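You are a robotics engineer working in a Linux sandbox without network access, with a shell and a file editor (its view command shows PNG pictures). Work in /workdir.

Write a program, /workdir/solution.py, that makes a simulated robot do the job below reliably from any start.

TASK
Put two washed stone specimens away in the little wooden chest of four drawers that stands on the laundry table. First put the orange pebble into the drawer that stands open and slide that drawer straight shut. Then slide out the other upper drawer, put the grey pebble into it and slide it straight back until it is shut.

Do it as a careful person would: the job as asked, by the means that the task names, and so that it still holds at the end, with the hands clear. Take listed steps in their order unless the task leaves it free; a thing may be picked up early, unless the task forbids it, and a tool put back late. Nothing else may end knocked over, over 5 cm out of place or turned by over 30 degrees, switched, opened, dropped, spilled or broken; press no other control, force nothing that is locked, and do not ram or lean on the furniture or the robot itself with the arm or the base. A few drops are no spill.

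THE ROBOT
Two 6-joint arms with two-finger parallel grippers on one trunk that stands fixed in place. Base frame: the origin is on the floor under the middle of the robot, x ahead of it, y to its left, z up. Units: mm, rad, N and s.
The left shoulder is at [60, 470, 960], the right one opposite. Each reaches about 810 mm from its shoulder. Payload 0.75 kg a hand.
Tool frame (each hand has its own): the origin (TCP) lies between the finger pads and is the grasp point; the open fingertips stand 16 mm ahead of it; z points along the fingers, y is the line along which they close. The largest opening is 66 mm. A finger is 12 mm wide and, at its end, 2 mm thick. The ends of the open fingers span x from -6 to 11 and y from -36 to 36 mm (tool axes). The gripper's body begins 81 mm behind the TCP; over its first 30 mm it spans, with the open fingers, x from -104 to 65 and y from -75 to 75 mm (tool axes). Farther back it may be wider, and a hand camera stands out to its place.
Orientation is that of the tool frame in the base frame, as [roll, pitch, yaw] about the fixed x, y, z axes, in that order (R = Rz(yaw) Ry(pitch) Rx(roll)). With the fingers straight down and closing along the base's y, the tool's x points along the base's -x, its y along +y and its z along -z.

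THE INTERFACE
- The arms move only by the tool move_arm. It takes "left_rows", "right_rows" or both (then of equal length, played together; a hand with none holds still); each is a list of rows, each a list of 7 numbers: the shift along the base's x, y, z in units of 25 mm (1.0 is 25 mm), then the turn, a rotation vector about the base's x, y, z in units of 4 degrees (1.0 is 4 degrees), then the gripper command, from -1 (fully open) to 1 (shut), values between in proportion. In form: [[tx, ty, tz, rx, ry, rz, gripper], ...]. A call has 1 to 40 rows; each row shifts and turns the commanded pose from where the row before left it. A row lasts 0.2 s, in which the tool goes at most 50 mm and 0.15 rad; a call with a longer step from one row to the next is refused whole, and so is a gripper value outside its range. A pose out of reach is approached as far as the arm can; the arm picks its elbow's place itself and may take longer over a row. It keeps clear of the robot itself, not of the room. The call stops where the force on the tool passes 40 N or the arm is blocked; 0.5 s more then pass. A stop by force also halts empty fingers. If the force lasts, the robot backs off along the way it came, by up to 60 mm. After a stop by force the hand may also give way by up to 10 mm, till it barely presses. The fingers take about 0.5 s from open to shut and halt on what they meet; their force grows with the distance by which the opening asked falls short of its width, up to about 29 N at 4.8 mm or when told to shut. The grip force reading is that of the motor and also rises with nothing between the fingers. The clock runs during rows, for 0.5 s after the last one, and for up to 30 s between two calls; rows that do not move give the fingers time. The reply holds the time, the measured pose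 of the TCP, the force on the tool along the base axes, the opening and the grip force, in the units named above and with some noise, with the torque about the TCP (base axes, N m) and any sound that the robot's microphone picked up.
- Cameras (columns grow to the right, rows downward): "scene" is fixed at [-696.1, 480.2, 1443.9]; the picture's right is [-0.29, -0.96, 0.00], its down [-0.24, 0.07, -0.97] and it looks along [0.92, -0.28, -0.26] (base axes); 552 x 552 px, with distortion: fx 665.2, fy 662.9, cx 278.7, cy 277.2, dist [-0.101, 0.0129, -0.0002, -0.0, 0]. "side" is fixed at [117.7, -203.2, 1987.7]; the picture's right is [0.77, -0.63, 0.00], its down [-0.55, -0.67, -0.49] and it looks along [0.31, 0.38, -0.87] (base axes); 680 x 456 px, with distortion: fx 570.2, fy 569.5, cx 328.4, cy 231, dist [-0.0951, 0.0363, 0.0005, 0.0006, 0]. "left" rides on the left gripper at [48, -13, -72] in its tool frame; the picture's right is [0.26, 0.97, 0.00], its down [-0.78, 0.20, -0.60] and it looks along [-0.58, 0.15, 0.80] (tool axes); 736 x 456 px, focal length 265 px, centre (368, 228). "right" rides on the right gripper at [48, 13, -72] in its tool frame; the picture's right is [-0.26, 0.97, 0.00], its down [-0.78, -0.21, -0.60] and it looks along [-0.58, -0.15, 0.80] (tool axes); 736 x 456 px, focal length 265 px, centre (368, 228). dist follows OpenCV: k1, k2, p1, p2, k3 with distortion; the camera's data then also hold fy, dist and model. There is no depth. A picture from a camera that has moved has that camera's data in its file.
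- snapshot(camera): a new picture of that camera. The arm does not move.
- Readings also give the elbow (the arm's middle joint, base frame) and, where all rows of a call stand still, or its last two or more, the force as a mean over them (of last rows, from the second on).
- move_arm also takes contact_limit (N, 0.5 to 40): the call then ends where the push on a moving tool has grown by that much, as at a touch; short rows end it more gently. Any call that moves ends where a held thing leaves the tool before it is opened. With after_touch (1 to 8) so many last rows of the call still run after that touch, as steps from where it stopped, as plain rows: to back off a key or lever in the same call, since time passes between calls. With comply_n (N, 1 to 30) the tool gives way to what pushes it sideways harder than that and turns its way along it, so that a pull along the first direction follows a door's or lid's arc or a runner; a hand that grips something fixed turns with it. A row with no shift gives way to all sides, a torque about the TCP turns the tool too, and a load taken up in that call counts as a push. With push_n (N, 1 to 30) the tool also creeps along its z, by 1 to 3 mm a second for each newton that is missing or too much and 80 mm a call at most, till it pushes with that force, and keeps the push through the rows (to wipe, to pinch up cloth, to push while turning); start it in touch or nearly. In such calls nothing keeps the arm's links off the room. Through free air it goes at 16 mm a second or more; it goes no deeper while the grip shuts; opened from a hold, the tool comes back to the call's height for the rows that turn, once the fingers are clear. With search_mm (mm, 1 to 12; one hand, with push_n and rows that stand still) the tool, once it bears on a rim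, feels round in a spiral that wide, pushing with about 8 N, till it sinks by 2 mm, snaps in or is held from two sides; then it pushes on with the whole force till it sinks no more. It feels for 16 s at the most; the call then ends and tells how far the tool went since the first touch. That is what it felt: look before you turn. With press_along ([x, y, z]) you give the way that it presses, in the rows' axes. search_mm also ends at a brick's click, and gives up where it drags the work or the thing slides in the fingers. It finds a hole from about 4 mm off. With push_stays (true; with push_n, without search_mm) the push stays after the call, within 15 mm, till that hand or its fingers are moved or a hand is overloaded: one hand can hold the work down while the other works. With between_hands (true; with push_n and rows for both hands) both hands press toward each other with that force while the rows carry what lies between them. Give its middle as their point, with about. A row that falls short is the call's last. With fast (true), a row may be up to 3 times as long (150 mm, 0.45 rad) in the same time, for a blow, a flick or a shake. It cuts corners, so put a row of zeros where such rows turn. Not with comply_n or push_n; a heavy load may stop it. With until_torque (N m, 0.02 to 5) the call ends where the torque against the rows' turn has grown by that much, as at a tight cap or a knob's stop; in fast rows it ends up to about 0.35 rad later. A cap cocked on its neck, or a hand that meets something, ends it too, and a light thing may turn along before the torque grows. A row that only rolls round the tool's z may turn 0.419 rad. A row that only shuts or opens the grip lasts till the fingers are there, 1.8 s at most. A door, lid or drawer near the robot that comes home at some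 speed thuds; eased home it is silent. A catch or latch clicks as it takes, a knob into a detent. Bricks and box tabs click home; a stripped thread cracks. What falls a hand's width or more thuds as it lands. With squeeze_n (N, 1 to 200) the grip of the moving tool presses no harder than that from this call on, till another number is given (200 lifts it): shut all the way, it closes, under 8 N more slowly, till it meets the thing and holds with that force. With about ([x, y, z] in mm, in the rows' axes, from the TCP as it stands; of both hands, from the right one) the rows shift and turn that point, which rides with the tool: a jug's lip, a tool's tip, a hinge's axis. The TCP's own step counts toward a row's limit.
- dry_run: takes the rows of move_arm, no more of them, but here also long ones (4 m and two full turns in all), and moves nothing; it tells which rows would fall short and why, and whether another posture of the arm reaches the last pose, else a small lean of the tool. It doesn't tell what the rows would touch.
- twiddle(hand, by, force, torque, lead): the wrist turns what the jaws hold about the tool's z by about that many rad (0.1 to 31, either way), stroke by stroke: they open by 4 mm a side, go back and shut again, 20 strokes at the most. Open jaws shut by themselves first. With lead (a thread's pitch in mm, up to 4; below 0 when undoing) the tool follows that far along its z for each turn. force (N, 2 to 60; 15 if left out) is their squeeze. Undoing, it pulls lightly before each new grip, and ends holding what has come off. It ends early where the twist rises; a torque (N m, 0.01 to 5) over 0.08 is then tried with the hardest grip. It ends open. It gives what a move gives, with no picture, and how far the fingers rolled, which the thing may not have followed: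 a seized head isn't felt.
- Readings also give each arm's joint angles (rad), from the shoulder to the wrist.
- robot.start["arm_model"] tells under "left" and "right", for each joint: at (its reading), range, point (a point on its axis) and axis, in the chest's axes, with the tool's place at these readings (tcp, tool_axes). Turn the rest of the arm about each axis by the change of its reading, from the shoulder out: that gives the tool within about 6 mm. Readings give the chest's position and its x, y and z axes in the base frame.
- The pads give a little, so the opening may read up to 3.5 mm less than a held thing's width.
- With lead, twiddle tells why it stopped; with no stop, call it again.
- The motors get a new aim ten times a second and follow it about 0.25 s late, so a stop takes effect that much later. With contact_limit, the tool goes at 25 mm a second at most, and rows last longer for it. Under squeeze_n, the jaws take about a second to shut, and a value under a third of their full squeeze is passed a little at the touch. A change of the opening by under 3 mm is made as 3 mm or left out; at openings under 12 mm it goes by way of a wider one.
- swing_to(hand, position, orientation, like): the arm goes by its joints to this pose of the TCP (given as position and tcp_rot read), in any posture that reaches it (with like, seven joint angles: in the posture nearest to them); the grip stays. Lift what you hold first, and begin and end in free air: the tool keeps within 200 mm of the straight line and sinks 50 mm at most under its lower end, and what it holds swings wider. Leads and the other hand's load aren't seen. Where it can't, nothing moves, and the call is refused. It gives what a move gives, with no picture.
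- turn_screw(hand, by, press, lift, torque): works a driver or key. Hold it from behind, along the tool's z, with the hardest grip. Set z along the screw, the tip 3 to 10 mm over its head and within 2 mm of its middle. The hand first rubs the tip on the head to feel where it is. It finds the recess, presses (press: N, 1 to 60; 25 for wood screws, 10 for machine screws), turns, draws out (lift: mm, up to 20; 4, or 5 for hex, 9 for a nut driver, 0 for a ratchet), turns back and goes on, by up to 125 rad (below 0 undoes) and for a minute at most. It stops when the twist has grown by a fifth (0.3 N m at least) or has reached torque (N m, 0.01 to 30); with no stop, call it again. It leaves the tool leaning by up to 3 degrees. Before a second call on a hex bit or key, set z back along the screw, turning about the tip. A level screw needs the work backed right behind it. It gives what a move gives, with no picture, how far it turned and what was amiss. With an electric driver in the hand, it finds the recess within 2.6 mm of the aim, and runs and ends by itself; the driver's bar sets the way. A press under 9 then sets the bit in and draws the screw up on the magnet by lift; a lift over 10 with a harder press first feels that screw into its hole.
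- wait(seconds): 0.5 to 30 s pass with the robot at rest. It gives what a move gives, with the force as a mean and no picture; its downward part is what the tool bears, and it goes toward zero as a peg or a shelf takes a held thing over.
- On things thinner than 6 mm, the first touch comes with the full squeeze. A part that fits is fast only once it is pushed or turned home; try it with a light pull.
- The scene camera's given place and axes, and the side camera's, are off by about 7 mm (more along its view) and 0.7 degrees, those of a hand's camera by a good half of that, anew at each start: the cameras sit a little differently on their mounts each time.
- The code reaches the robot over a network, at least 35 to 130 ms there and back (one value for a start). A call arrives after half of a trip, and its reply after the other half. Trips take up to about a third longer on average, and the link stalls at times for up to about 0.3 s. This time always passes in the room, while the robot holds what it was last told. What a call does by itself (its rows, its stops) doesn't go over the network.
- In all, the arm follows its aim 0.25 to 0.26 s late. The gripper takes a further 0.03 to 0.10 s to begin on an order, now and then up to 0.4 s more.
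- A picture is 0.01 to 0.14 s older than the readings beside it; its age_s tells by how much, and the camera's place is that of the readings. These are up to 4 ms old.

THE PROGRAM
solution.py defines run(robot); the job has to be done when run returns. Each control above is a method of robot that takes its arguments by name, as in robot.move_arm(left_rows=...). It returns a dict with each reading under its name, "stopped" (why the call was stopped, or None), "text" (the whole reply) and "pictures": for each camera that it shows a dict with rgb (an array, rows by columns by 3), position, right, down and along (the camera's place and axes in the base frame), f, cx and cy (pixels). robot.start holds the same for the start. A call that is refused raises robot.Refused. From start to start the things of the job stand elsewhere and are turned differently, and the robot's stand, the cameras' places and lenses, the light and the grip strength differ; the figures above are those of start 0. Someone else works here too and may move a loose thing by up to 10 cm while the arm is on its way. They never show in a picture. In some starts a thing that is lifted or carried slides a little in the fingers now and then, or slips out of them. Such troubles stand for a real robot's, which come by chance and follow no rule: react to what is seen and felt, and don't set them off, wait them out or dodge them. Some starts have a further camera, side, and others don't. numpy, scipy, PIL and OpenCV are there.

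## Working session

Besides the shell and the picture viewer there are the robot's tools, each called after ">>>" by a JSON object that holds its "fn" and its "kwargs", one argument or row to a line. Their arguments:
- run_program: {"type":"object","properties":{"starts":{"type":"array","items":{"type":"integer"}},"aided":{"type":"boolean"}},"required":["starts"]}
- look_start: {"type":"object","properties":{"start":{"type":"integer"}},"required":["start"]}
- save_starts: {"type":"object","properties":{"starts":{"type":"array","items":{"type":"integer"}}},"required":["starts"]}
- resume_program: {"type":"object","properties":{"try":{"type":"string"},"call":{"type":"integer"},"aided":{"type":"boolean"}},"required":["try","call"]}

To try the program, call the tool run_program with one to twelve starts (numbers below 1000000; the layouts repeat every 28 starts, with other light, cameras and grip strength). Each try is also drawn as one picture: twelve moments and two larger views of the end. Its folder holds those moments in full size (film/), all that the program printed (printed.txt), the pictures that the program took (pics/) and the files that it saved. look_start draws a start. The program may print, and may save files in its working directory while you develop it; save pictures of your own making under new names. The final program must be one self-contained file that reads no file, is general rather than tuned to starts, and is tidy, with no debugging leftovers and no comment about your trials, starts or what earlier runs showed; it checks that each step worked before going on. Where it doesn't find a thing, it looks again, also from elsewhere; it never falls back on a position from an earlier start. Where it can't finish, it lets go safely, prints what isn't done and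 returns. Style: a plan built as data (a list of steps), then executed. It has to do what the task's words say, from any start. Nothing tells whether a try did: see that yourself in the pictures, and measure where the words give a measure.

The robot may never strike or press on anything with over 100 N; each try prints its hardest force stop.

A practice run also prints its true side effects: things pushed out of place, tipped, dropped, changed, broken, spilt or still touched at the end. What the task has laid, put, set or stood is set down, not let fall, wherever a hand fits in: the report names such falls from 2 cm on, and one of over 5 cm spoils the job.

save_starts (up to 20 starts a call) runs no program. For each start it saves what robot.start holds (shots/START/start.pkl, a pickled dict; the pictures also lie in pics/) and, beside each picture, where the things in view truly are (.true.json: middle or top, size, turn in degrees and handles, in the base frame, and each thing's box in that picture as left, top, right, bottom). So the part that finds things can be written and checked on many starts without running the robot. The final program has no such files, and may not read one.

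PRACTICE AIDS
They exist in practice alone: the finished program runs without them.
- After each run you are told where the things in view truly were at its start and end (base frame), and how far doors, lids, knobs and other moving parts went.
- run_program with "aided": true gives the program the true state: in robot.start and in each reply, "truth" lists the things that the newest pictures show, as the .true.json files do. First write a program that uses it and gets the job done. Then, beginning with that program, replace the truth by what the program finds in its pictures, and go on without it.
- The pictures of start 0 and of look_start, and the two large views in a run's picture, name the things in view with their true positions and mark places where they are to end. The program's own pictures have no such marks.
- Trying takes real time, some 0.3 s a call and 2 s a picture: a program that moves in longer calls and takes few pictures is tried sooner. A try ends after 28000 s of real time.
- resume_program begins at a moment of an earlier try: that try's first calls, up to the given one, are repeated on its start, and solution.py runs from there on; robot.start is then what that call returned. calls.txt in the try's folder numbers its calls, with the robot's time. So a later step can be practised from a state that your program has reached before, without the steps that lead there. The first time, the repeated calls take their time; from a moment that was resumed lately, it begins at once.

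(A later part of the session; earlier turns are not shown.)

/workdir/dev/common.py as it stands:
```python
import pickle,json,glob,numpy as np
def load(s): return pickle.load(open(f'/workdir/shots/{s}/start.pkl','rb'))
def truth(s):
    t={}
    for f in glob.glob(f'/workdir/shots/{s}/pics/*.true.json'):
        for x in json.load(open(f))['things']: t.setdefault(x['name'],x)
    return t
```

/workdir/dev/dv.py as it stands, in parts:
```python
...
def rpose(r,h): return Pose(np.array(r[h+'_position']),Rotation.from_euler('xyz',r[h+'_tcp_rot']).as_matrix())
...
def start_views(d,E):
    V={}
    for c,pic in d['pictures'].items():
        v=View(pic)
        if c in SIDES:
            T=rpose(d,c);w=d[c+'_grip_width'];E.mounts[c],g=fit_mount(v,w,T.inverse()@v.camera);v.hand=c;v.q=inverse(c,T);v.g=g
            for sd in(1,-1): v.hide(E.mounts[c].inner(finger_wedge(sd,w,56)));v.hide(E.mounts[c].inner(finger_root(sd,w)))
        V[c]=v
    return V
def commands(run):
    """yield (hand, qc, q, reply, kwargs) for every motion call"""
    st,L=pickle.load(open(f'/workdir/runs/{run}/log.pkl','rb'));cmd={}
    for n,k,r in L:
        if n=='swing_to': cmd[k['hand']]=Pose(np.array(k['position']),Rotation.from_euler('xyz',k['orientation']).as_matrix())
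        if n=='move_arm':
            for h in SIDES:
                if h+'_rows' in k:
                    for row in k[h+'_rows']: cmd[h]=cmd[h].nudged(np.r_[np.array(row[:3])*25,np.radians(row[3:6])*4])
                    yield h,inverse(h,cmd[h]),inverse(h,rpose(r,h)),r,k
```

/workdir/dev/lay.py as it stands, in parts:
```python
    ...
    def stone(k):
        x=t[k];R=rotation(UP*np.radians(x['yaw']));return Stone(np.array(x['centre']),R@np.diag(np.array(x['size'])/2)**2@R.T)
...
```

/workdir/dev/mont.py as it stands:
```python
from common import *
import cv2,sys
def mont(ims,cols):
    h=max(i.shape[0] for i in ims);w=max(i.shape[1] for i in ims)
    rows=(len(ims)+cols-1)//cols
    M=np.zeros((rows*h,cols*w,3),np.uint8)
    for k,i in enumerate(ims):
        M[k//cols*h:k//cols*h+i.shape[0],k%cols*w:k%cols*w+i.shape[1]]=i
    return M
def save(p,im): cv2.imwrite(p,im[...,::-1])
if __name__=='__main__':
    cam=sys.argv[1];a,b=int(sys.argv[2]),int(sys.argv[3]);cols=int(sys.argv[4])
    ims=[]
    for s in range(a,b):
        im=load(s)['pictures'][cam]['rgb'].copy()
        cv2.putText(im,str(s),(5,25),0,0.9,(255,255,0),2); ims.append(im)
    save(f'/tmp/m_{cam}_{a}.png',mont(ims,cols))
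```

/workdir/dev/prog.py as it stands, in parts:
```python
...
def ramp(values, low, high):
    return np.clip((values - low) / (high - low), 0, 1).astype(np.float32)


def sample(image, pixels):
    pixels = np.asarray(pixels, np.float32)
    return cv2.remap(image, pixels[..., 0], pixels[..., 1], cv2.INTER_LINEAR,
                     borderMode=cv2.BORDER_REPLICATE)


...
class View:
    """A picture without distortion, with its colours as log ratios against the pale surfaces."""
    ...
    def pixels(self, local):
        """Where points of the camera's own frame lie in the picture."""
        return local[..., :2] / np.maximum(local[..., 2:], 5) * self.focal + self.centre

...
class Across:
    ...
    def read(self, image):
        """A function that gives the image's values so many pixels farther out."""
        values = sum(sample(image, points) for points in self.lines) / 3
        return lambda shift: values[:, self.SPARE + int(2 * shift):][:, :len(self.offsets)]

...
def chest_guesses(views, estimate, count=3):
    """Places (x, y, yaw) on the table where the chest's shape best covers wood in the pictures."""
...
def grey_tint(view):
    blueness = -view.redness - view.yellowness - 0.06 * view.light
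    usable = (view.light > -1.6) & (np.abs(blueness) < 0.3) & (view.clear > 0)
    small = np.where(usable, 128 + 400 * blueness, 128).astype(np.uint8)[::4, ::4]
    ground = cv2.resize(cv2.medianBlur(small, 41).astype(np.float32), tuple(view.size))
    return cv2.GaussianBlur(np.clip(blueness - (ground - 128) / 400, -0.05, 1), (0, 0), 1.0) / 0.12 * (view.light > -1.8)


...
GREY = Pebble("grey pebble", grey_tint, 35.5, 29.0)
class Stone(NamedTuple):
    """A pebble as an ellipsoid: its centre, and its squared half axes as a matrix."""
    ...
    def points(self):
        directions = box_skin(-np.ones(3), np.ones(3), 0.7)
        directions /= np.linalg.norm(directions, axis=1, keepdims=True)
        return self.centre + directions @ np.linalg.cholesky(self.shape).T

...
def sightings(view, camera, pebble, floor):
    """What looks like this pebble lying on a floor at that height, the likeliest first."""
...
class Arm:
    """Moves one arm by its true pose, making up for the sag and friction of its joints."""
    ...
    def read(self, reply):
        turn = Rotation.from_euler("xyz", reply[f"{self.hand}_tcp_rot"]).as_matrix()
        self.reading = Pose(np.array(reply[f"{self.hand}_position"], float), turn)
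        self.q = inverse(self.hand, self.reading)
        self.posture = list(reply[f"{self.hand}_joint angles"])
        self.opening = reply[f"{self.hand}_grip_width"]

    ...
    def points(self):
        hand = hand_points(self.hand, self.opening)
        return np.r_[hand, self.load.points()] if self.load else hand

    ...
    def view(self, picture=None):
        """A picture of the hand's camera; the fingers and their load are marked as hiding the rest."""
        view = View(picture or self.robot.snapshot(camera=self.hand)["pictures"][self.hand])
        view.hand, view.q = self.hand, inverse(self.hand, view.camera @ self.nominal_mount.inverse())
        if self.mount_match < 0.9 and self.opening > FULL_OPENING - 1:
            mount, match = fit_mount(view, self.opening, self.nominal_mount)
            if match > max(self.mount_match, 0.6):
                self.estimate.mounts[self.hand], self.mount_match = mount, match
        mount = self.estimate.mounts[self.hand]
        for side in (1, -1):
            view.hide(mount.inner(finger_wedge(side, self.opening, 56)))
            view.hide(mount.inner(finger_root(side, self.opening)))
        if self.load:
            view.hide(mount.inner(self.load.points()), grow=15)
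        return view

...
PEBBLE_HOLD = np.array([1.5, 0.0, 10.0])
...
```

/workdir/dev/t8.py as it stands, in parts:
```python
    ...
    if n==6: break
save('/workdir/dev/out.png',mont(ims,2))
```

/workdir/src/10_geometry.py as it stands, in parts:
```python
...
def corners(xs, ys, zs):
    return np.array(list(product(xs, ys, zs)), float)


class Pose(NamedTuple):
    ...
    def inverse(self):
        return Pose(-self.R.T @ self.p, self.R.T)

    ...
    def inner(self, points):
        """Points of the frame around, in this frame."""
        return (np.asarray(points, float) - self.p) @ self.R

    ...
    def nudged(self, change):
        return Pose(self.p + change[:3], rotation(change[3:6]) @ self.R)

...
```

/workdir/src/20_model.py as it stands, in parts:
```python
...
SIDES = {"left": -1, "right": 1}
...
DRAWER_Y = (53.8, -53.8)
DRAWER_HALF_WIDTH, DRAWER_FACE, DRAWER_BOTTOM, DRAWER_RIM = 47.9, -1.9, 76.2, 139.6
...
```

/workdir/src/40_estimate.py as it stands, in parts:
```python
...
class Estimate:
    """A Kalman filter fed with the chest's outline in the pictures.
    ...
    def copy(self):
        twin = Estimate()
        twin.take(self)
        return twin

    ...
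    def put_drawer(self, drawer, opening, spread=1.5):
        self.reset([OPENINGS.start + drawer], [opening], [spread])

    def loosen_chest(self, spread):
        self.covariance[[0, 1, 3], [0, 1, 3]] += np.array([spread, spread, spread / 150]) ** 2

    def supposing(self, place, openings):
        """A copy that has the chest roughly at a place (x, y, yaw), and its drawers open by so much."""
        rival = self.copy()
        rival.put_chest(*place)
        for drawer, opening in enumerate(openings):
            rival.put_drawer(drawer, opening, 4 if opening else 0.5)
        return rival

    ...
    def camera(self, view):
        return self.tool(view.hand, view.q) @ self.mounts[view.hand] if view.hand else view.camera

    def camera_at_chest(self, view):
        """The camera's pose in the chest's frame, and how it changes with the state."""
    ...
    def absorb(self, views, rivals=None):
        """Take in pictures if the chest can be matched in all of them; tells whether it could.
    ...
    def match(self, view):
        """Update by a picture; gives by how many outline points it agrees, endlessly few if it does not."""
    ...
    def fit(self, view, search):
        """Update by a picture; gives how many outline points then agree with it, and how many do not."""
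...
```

```bash
cd /workdir/dev && cat > pics.py <<'E'
from dv import *
import glob
from PIL import Image
# usage: pics.py cols scale run:call ...
cols,sc=int(sys.argv[1]),float(sys.argv[2]);ims=[]
for a in sys.argv[3:]:
    run,calls=a.split(':')
    for c in calls.split(','):
        f=glob.glob(f'/workdir/runs/{run}/pics/{int(c):03d}_*.png')[0]
        im=cv2.resize(np.array(Image.open(f).convert('RGB')),None,fx=sc,fy=sc,interpolation=cv2.INTER_AREA)
        cv2.putText(im,f'{run[-7:]} {c}',(4,16),0,.5,(255,255,0),1);ims.append(im)
save('/workdir/dev/out.png',mont(ims,cols))
E
python3 pics.py 3 0.66 010_start0:119,123,135 010_start1:93,103,105 010_start4:51,53,142 010_start4:144,66,70
```

```text
Traceback (most recent call last):
  File "/workdir/dev/pics.py", line 9, in <module>
    f=glob.glob(f'/workdir/runs/{run}/pics/{int(c):03d}_*.png')[0]
      ~~~~~~~~~~~~~~~~~~~~~~~~~~~~~~~~~~~~~~~~~~~~~~~~~~~~~~~~~^^^
IndexError: list index out of range
```

View /workdir/dev/out.png

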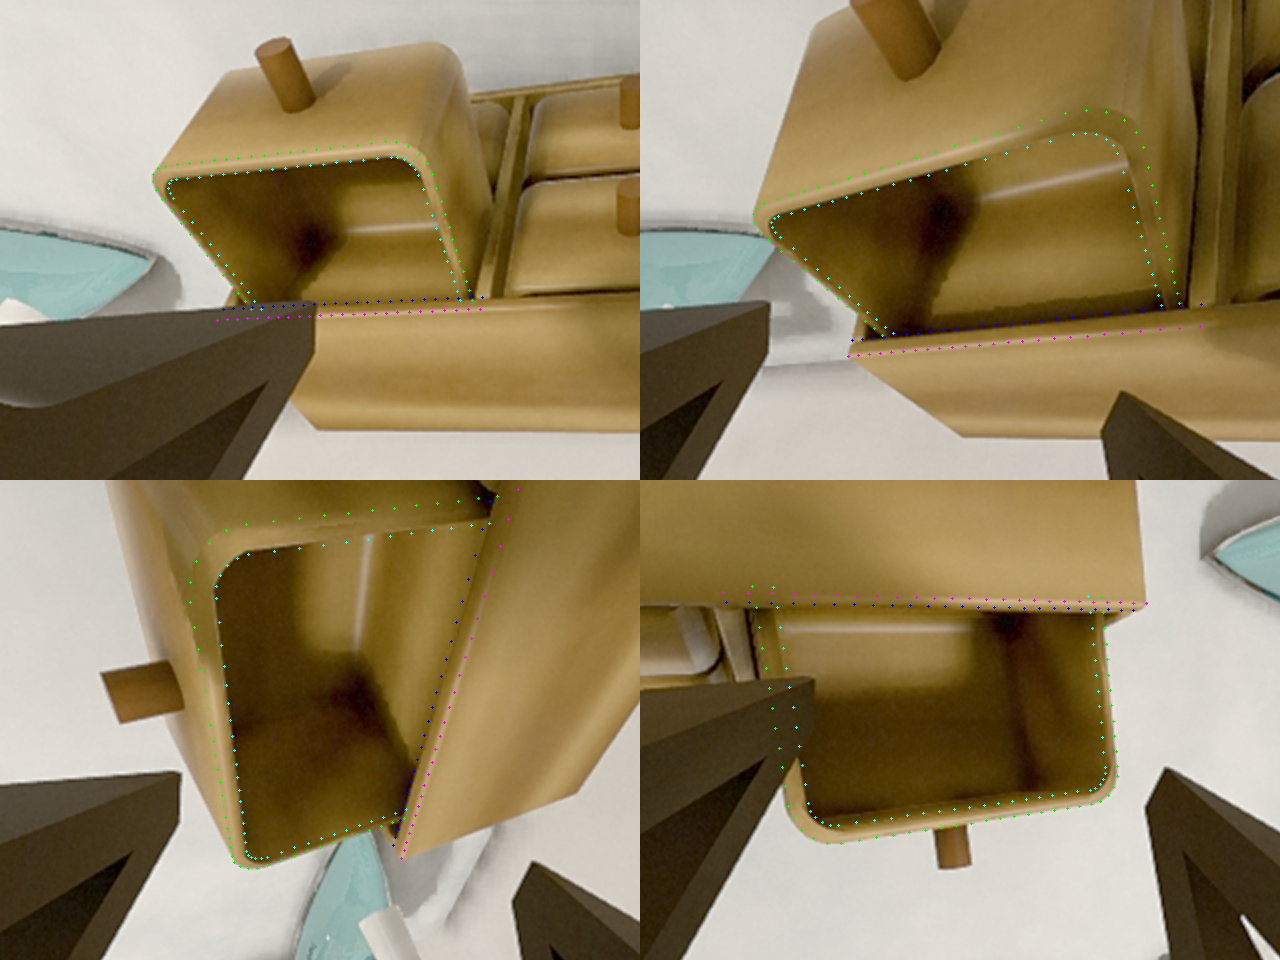

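```bash
cd /workdir/dev && ls ../runs/010_start0/pics | wc -l; du -sh ../runs; df -h /workdir | tail -1; cat > pics.py <<'E'
from dv import *
# usage: pics.py cols scale run:call ...   (call = number in trace.txt)
cols,sc=int(sys.argv[1]),float(sys.argv[2]);ims=[]
for a in sys.argv[3:]:
    run,calls=a.split(':');st,L=pickle.load(open(f'/workdir/runs/{run}/log.pkl','rb'))
    for c in map(int,calls.split(',')):
        while L[c-1][0]!='snapshot': c-=1
        im=cv2.resize(list(L[c-1][2]['pictures'].values())[0]['rgb'],None,fx=sc,fy=sc,interpolation=cv2.INTER_AREA)
        cv2.putText(im,f'{run[-7:]} {c}',(4,16),0,.5,(255,255,0),1);ims.append(im)
save('/workdir/dev/out.png',mont(ims,cols))
E
ls -la ../runs/010_start0/; python3 pics.py 3 0.66 010_start0:119,123,135 010_start1:93,103,105 010_start4:51,53,142 010_start4:144,66,70
```

```text
132
1006M	../runs
/dev/vda        252G  2.6G   79G   4% /
total 65792
drwxr-xr-x  4 agent agent     4096 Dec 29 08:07 .
drwxr-xr-x 22 agent agent     4096 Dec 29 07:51 ..
-rw-r--r--  1 agent agent     3465 Jan  1  1970 calls.txt
drwxr-xr-x  2 agent agent     4096 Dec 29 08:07 film
-rw-r--r--  1 agent agent   993165 Jan  1  1970 film.png
-rw-r--r--  1 agent agent 66249896 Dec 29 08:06 log.pkl
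drwxr-xr-x  2 agent agent     4096 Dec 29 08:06 pics
-rw-r--r--  1 agent agent      444 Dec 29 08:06 printed.txt
-rw-r--r--  1 agent agent    70093 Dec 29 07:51 solution.py
-rw-r--r--  1 agent agent    16502 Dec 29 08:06 trace.txt
```

View /workdir/dev/out.png

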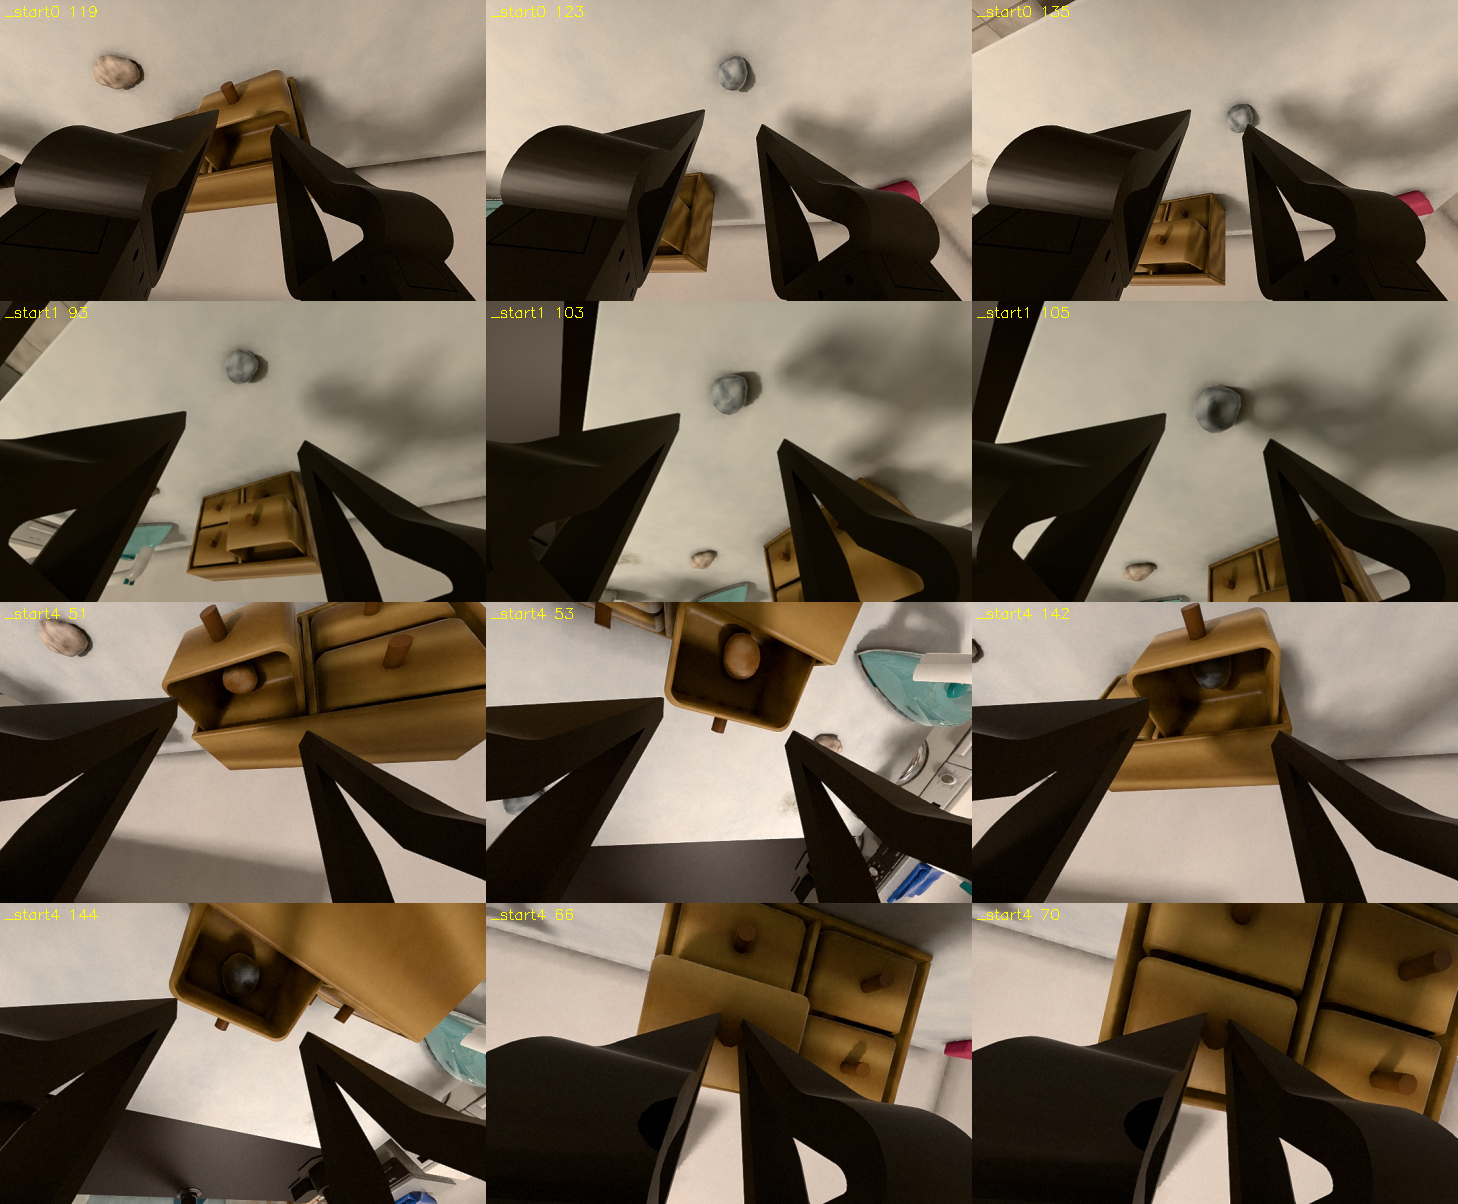

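```bash
cd /workdir/dev && cat > replay.py <<'E'
from dv import *
import os
def views_of(run):
    """[(call, hand/camera name, picture, clear, camera Pose, estimate)] using the first survey for calibration"""
    f=f'/workdir/runs/{run}/views.pkl'
    st,L=pickle.load(open(f'/workdir/runs/{run}/log.pkl','rb'))
    class R: start=st
    E=Estimate();arms={h:Arm(R,h,E) for h in SIDES};out=[]
    for c,p in st['pictures'].items(): out.append([0,c,p,arms[c].view(p) if c in SIDES else View(p)])
    for i,(n,k,r) in enumerate(L):
        if not isinstance(r,dict): continue
        if n!='snapshot':
            for a in arms.values(): a.read(r)
            continue
        c=k['camera'];p=r['pictures'][c];out.append([i+1,c,p,arms[c].view(p) if c in SIDES else View(p)])
    V=[o[3] for o in out if o[0] and o[1]=='left'][:3]
    assert E.absorb(V,[E.supposing(g,(0,55)) for g in chest_guesses(V,E,2)])
    return E,out
E
cat > t10.py <<'E'
from replay import *
rows=[]
for run,calls,pos in (('010_start0',(123,135,139),(395,313)),('010_start1',(93,103,105),(358,186)),('010_start4',(125,127),(336,302))):
    E,O=views_of(run)
    for c,name,p,v in O:
        if c in calls:
            cam=E.camera(v);u=v.pixels(cam.inner(np.r_[pos,914.5])).astype(int);S=60
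            crop=lambda im:cv2.resize(cv2.getRectSubPix(im,(2*S,2*S),tuple(map(float,u))),None,fx=1.5,fy=1.5)
            g=lambda im,lo,hi:np.repeat((ramp(crop(im.astype(np.float32)),lo,hi)*255).astype(np.uint8)[...,None],3,2)
            rows.append([crop(p['rgb']),g(grey_tint(v),-.5,1.5),g(-v.redness,-.1,.15),g(-v.yellowness,-.1,.15),g(v.light,-2,.3)])
            print(run,c,[(s.stone.centre,round(s.score,2),s.whole) for s in sightings(v,cam,GREY,E.table)[:2]])
save('out.png',mont([r[k] for k in range(5) for r in rows],len(rows)))
E
python3 t10.py
```

```text
010_start0 123 [(array([391.5, 306.1, 915.3]), 0.44, True)]
010_start0 135 [(array([389. , 306.1, 915.3]), 0.6, False)]
010_start0 139 []
010_start1 93 [(array([356.1, 182.8, 914.7]), 0.44, True)]
010_start1 103 [(array([356.3, 183.1, 914.7]), 0.47, True)]
010_start1 105 [(array([353.5, 182.2, 914.7]), 0.18, True)]
010_start4 125 [(array([337.2, 300.1, 914.5]), 0.61, True)]
010_start4 127 [(array([337.3, 299.9, 914.5]), 0.59, True)]
```

View /workdir/dev/out.png

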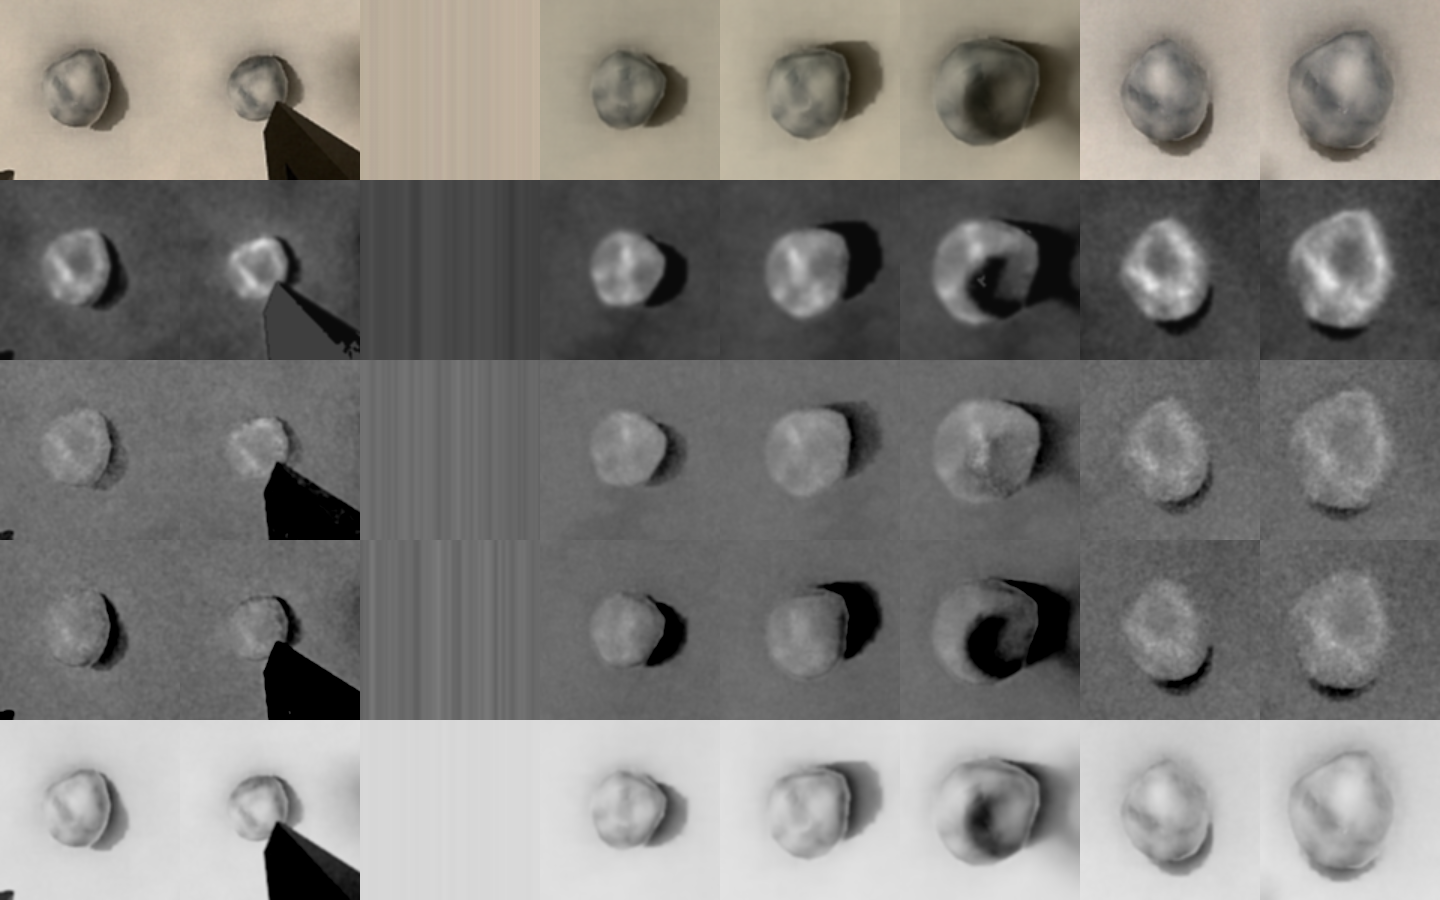

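```bash
cd /workdir/dev
cat > t11.py <<'E'
from replay import *
ims=[]
for run,calls in (('010_start0',(21,23)),('010_start1',(21,23)),('010_start4',(15,40,42,134,136)),('010_start6',(21,23,24))):
    E,O=views_of(run)
    for c,name,p,v in O:
        if c in calls:
            M=E.mounts['left'];u=v.pixels(M.inner(PEBBLE_HOLD));S=4
            im=cv2.resize(cv2.getRectSubPix(p['rgb'],(200,200),tuple(map(float,u))),None,fx=1.8,fy=1.8)
            st=Stone(PEBBLE_HOLD,np.diag([18.5,16,10] if c<100 else [16,16.5,14.5])**2)
            for q in cv2.convexHull(v.pixels(M.inner(st.points())).astype(np.float32))[:,0]: cv2.circle(im,tuple(((q-u+100)*1.8).astype(int)),2,(0,255,0),-1)
            cv2.putText(im,f'{run[-7:]} {c}',(4,16),0,.5,(255,255,0),1);ims.append(im)
save('out.png',mont(ims,4))
E
python3 t11.py; python3 - <<'E'
import sys;sys.path.insert(0,'/workdir/dev')
from dv import *
for run,rng in (('010_start6',(24,29)),('010_start4',(135,140)),('010_start1',(24,31))):
    st,L=pickle.load(open(f'/workdir/runs/{run}/log.pkl','rb'));idx={id(r):i+1 for i,(n,k,r) in enumerate(L)}
    cmd={}
    for i,(n,k,r) in enumerate(L):
        if n=='swing_to': cmd[k['hand']]=Pose(np.array(k['position']),Rotation.from_euler('xyz',k['orientation']).as_matrix())
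        if n=='move_arm' and 'left_rows' in k:
            for row in k['left_rows']: cmd['left']=cmd['left'].nudged(np.r_[np.array(row[:3])*25,np.radians(row[3:6])*4])
            if r['stopped']: cmd['left']=rpose(r,'left')
            qc,q=inverse('left',cmd['left']),inverse('left',rpose(r,'left'))
            if rng[0]<=i+1<=rng[1]: print(run,i+1,len(k['left_rows']),np.round(q*1000),np.round((qc-q)*1000),r['left_ft_force'])
E
```

```text
010_start6 25 3 [ 696.  690.  537. -211. 1501.  522.] [ -2. -55.   5.  -3.  -6.  -1.] [27.4, -23.6, 13.2]
010_start6 26 3 [ 697.  681.  548. -220. 1496.  527.] [ -3. -48.  -5.   2.  -2.  -1.] [27.5, -22.5, 12.6]
010_start6 27 19 [ 670.  782.  525. -163. 1487.  518.] [ -0. -46.  25.  -4. -28.   5.] [-9.6, 5.8, -5.7]
010_start6 28 4 [ 671.  782.  528. -161. 1480.  523.] [ -1. -45.  22.  -7. -22.   0.] [15.1, -13.8, 7.1]
010_start6 29 17 [ 695.  691.  530. -212. 1505.  524.] [  1. -55.   1.  -3. -10.   2.] [-0.9, 1.9, -8.9]
010_start4 135 14 [ 523.  657.  528. -131. 1752.  444.] [ -1. -10.  -9.   4.   5.   3.] [-5.4, 2.1, -0.7]
010_start4 137 3 [ 520.  650.  532. -124. 1755.  446.] [  0. -51.   2.   1.   2.   1.] [26.6, -15.8, 9.8]
010_start4 138 21 [ 499.  759.  585.  -59. 1767.  449.] [ -3.   4. -38.   5.  19.  -7.] [7.9, -4.4, 6.9]
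010_start4 139 4 [ 499.  762.  579.  -58. 1773.  453.] [ -2.   1. -32.   3.  12. -10.] [-17.1, 8.1, -8.1]
010_start4 140 22 [ 525.  636.  550. -131. 1745.  450.] [ -1. -38. -29.   3.   5.  -1.] [9.7, -5.0, -0.4]
010_start1 25 3 [ 909.  768.  542. -562. 1189.  784.] [ -5. -59.   3.  -3.  -7.   6.] [22.1, -29.3, 8.2]
010_start1 26 3 [ 908.  762.  540. -548. 1192.  783.] [ -4. -56.   4.  -6. -10.   7.] [-2.3, 2.6, -7.1]
010_start1 27 3 [ 908.  770.  536. -562. 1195.  789.] [ -4. -17.   9.  -4. -12.   3.] [-3.7, 4.8, -0.1]
010_start1 28 3 [ 908.  768.  537. -560. 1194.  777.] [ -4. -61.   7.  -0. -11.   2.] [5.7, -6.8, -3.3]
010_start1 29 15 [ 881.  853.  490. -502. 1187.  770.] [ -2. -12.  -4.  -9.  -5.   4.] [-14.5, 16.6, -3.3]
010_start1 30 4 [ 881.  859.  480. -509. 1190.  770.] [ -2. -18.   6.  -2.  -8.   4.] [-2.9, 2.9, 2.3]
010_start1 31 14 [ 908.  769.  527. -561. 1192.  788.] [  2. -64.   8.  -3. -12.   4.] [12.6, -15.4, 1.6]
```

View /workdir/dev/out.png

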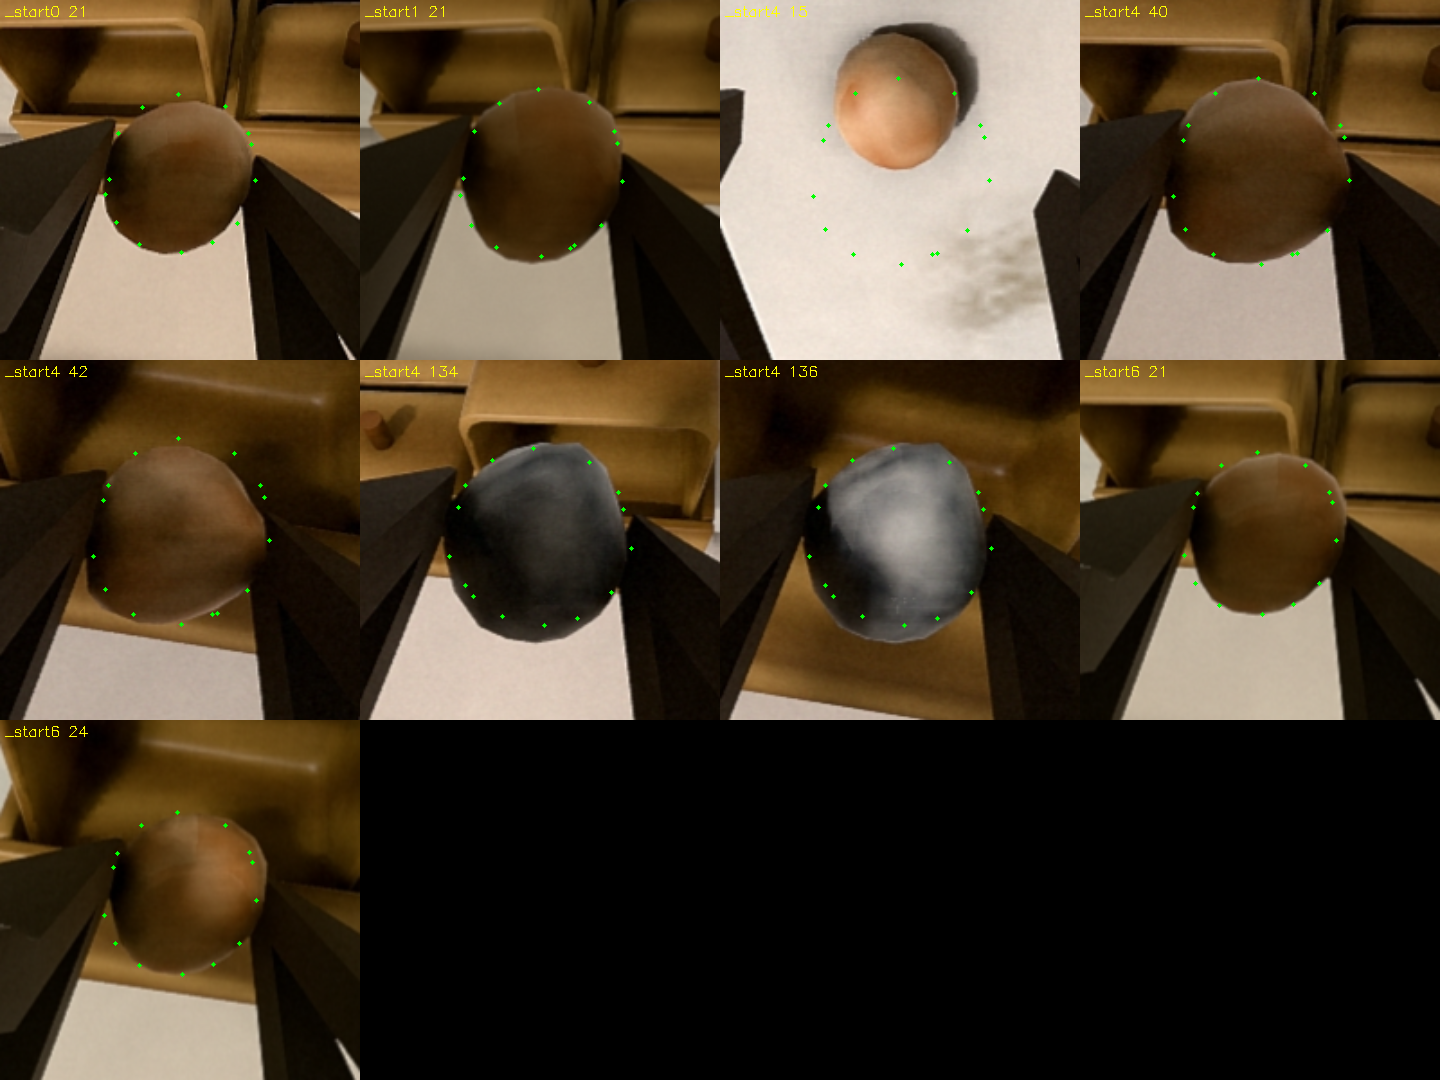

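```bash
cd /workdir/dev && cat > t12.py <<'E'
from replay import *
ims=[]
for run,calls in (('010_start0',(30,32)),('010_start1',(33,35)),('010_start4',(51,53,142,144)),('010_start6',(31,33)),('009_start3',(13,16)),('009_start2',(13,15,16)),('009_start29',(13,15,16))):
    E,O=views_of(run)
    for c,name,p,v in O:
        if c in calls:
            dr=int(c<100)
            if c>100: E.put_drawer(0,55);E.put_drawer(1,0);E.loosen_chest(8)
            ok=E.absorb([v]);cam=E.camera_at_chest(v)[0]
            g=corners(np.arange(-50,-2,1.),DRAWER_Y[dr]+np.arange(-41,42,1.),[DRAWER_RIM]);u=v.pixels(cam.inner(g)).reshape(48,83,2)
            G,B=sample(v.green,u),sample(v.blue,u);k=np.percentile((B+2)/(G+2),30)
            ex=(B+2-k*(G+2))/(np.percentile(G,70)+15)
            m=cv2.morphologyEx((ex>.13).astype(np.uint8),cv2.MORPH_OPEN,np.ones((5,5),np.uint8))
            print(run,c,ok,'k %.2f G %.0f'%(k,np.percentile(G,70)),m.sum(),'p97 %.2f'%np.percentile(ex,97))
            col=cv2.remap(p['rgb'],u[...,0].astype('f4'),u[...,1].astype('f4'),1)
            g3=lambda a:np.repeat((a*255).astype(np.uint8)[...,None],3,2)
            ims.append(cv2.resize(np.vstack([np.clip(col*1.8,0,255).astype('u1'),g3(ramp(ex,0,.4)),g3(m)]),None,fx=2,fy=2))
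save('out.png',mont(ims,8))
E
python3 t12.py
```

```text
010_start0 30 True k 0.14 G 56 813 p97 0.46
010_start0 32 True k 0.16 G 20 521 p97 1.14
010_start1 33 True k 0.14 G 44 466 p97 0.38
010_start1 35 True k 0.13 G 20 394 p97 0.74
010_start4 51 True k 0.14 G 54 778 p97 0.49
010_start4 53 True k 0.15 G 26 643 p97 0.98
010_start4 142 True k 0.15 G 45 398 p97 0.56
010_start4 144 True k 0.14 G 23 400 p97 0.62
010_start6 31 True k 0.13 G 43 625 p97 0.47
010_start6 33 False k 0.16 G 26 692 p97 1.04
009_start3 13 True k 0.12 G 23 632 p97 0.85
009_start2 13 True k 0.13 G 22 615 p97 0.93Traceback (most recent call last):
  File "/workdir/dev/t12.py", line 4, in <module>
    E,O=views_of(run)
        ~~~~~~~~^^^^^
  File "/workdir/dev/replay.py", line 17, in views_of
    assert E.absorb(V,[E.supposing(g,(0,55)) for g in chest_guesses(V,E,2)])
           ~~~~~~~~^^^^^^^^^^^^^^^^^^^^^^^^^^^^^^^^^^^^^^^^^^^^^^^^^^^^^^^^^
AssertionError
```

View /workdir/dev/out.png

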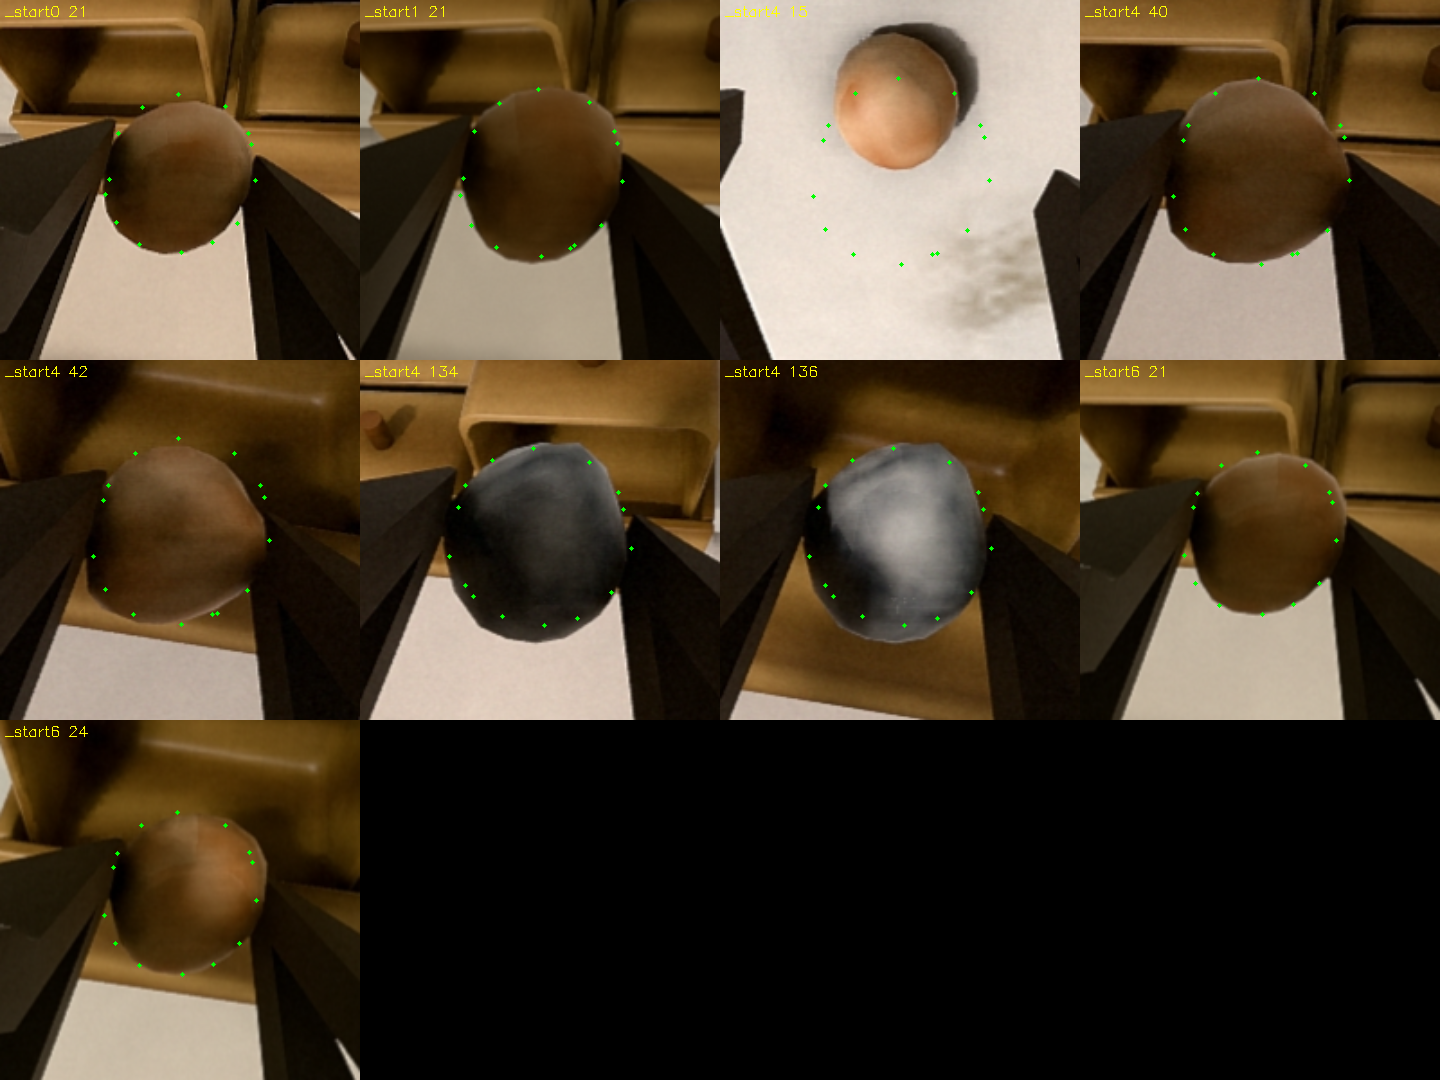

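```bash
cd /workdir/dev && rm out.png && sed -i "s/,('009_start29',(13,15,16))//" t12.py && python3 t12.py >/dev/null; python3 - <<'E'
from dv import *
st,L=pickle.load(open(f'/workdir/runs/009_start29/log.pkl','rb'))
class R: start=st
E=Estimate();arms={h:Arm(R,h,E) for h in SIDES};[arms[c].view(p) for c,p in st['pictures'].items() if c in SIDES];V=[]
for n,k,r in L:
    if n!='snapshot': arms['left'].read(r);continue
    V.append(arms['left'].view(r['pictures']['left']))
    if len(V)==3: break
G=chest_guesses(V,E,2);print(G,arms['left'].mount_match)
ims=[]
for g in G:
    T=E.supposing(g,(0,55))
    for v in V:
        print([T.copy().fit(v,s) for s in (0,1)],T.match(v),T.state[:6]);
import PIL.Image as I
a=np.array(I.open('out.png'));b=mont([cv2.resize(p['pictures']['left']['rgb'],None,fx=.6,fy=.6) for n,k,p in L if n=='snapshot' and k['camera']=='left'][:3],3)
save('out.png',mont([a,b],1)[:a.shape[0]+b.shape[0]])
E
```

```text
[(np.float64(580.0), np.float64(66.0), 0.35), (np.float64(580.0), np.float64(-60.0), 0.35)] 0.963302752293578
[(14, 182), (45, 149)] -inf [579.6  66.8 899.4   0.3   0.   55.4]
[(37, 189), (37, 189)] -inf [580.5  69.1 899.3   0.3   0.   55.5]
[(16, 212), (16, 212)] -inf [580.4  68.7 899.4   0.3   0.   55.5]
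[(11, 140), (21, 147)] -inf [576.7 -23.6 899.4   0.4   0.   54.9]
[(9, 220), (39, 191)] -inf [579.3 -16.3 898.9   0.4   0.1  56.7]
[(12, 182), (12, 182)] -inf [578.8 -16.2 898.9   0.4   0.1  56.7]
```

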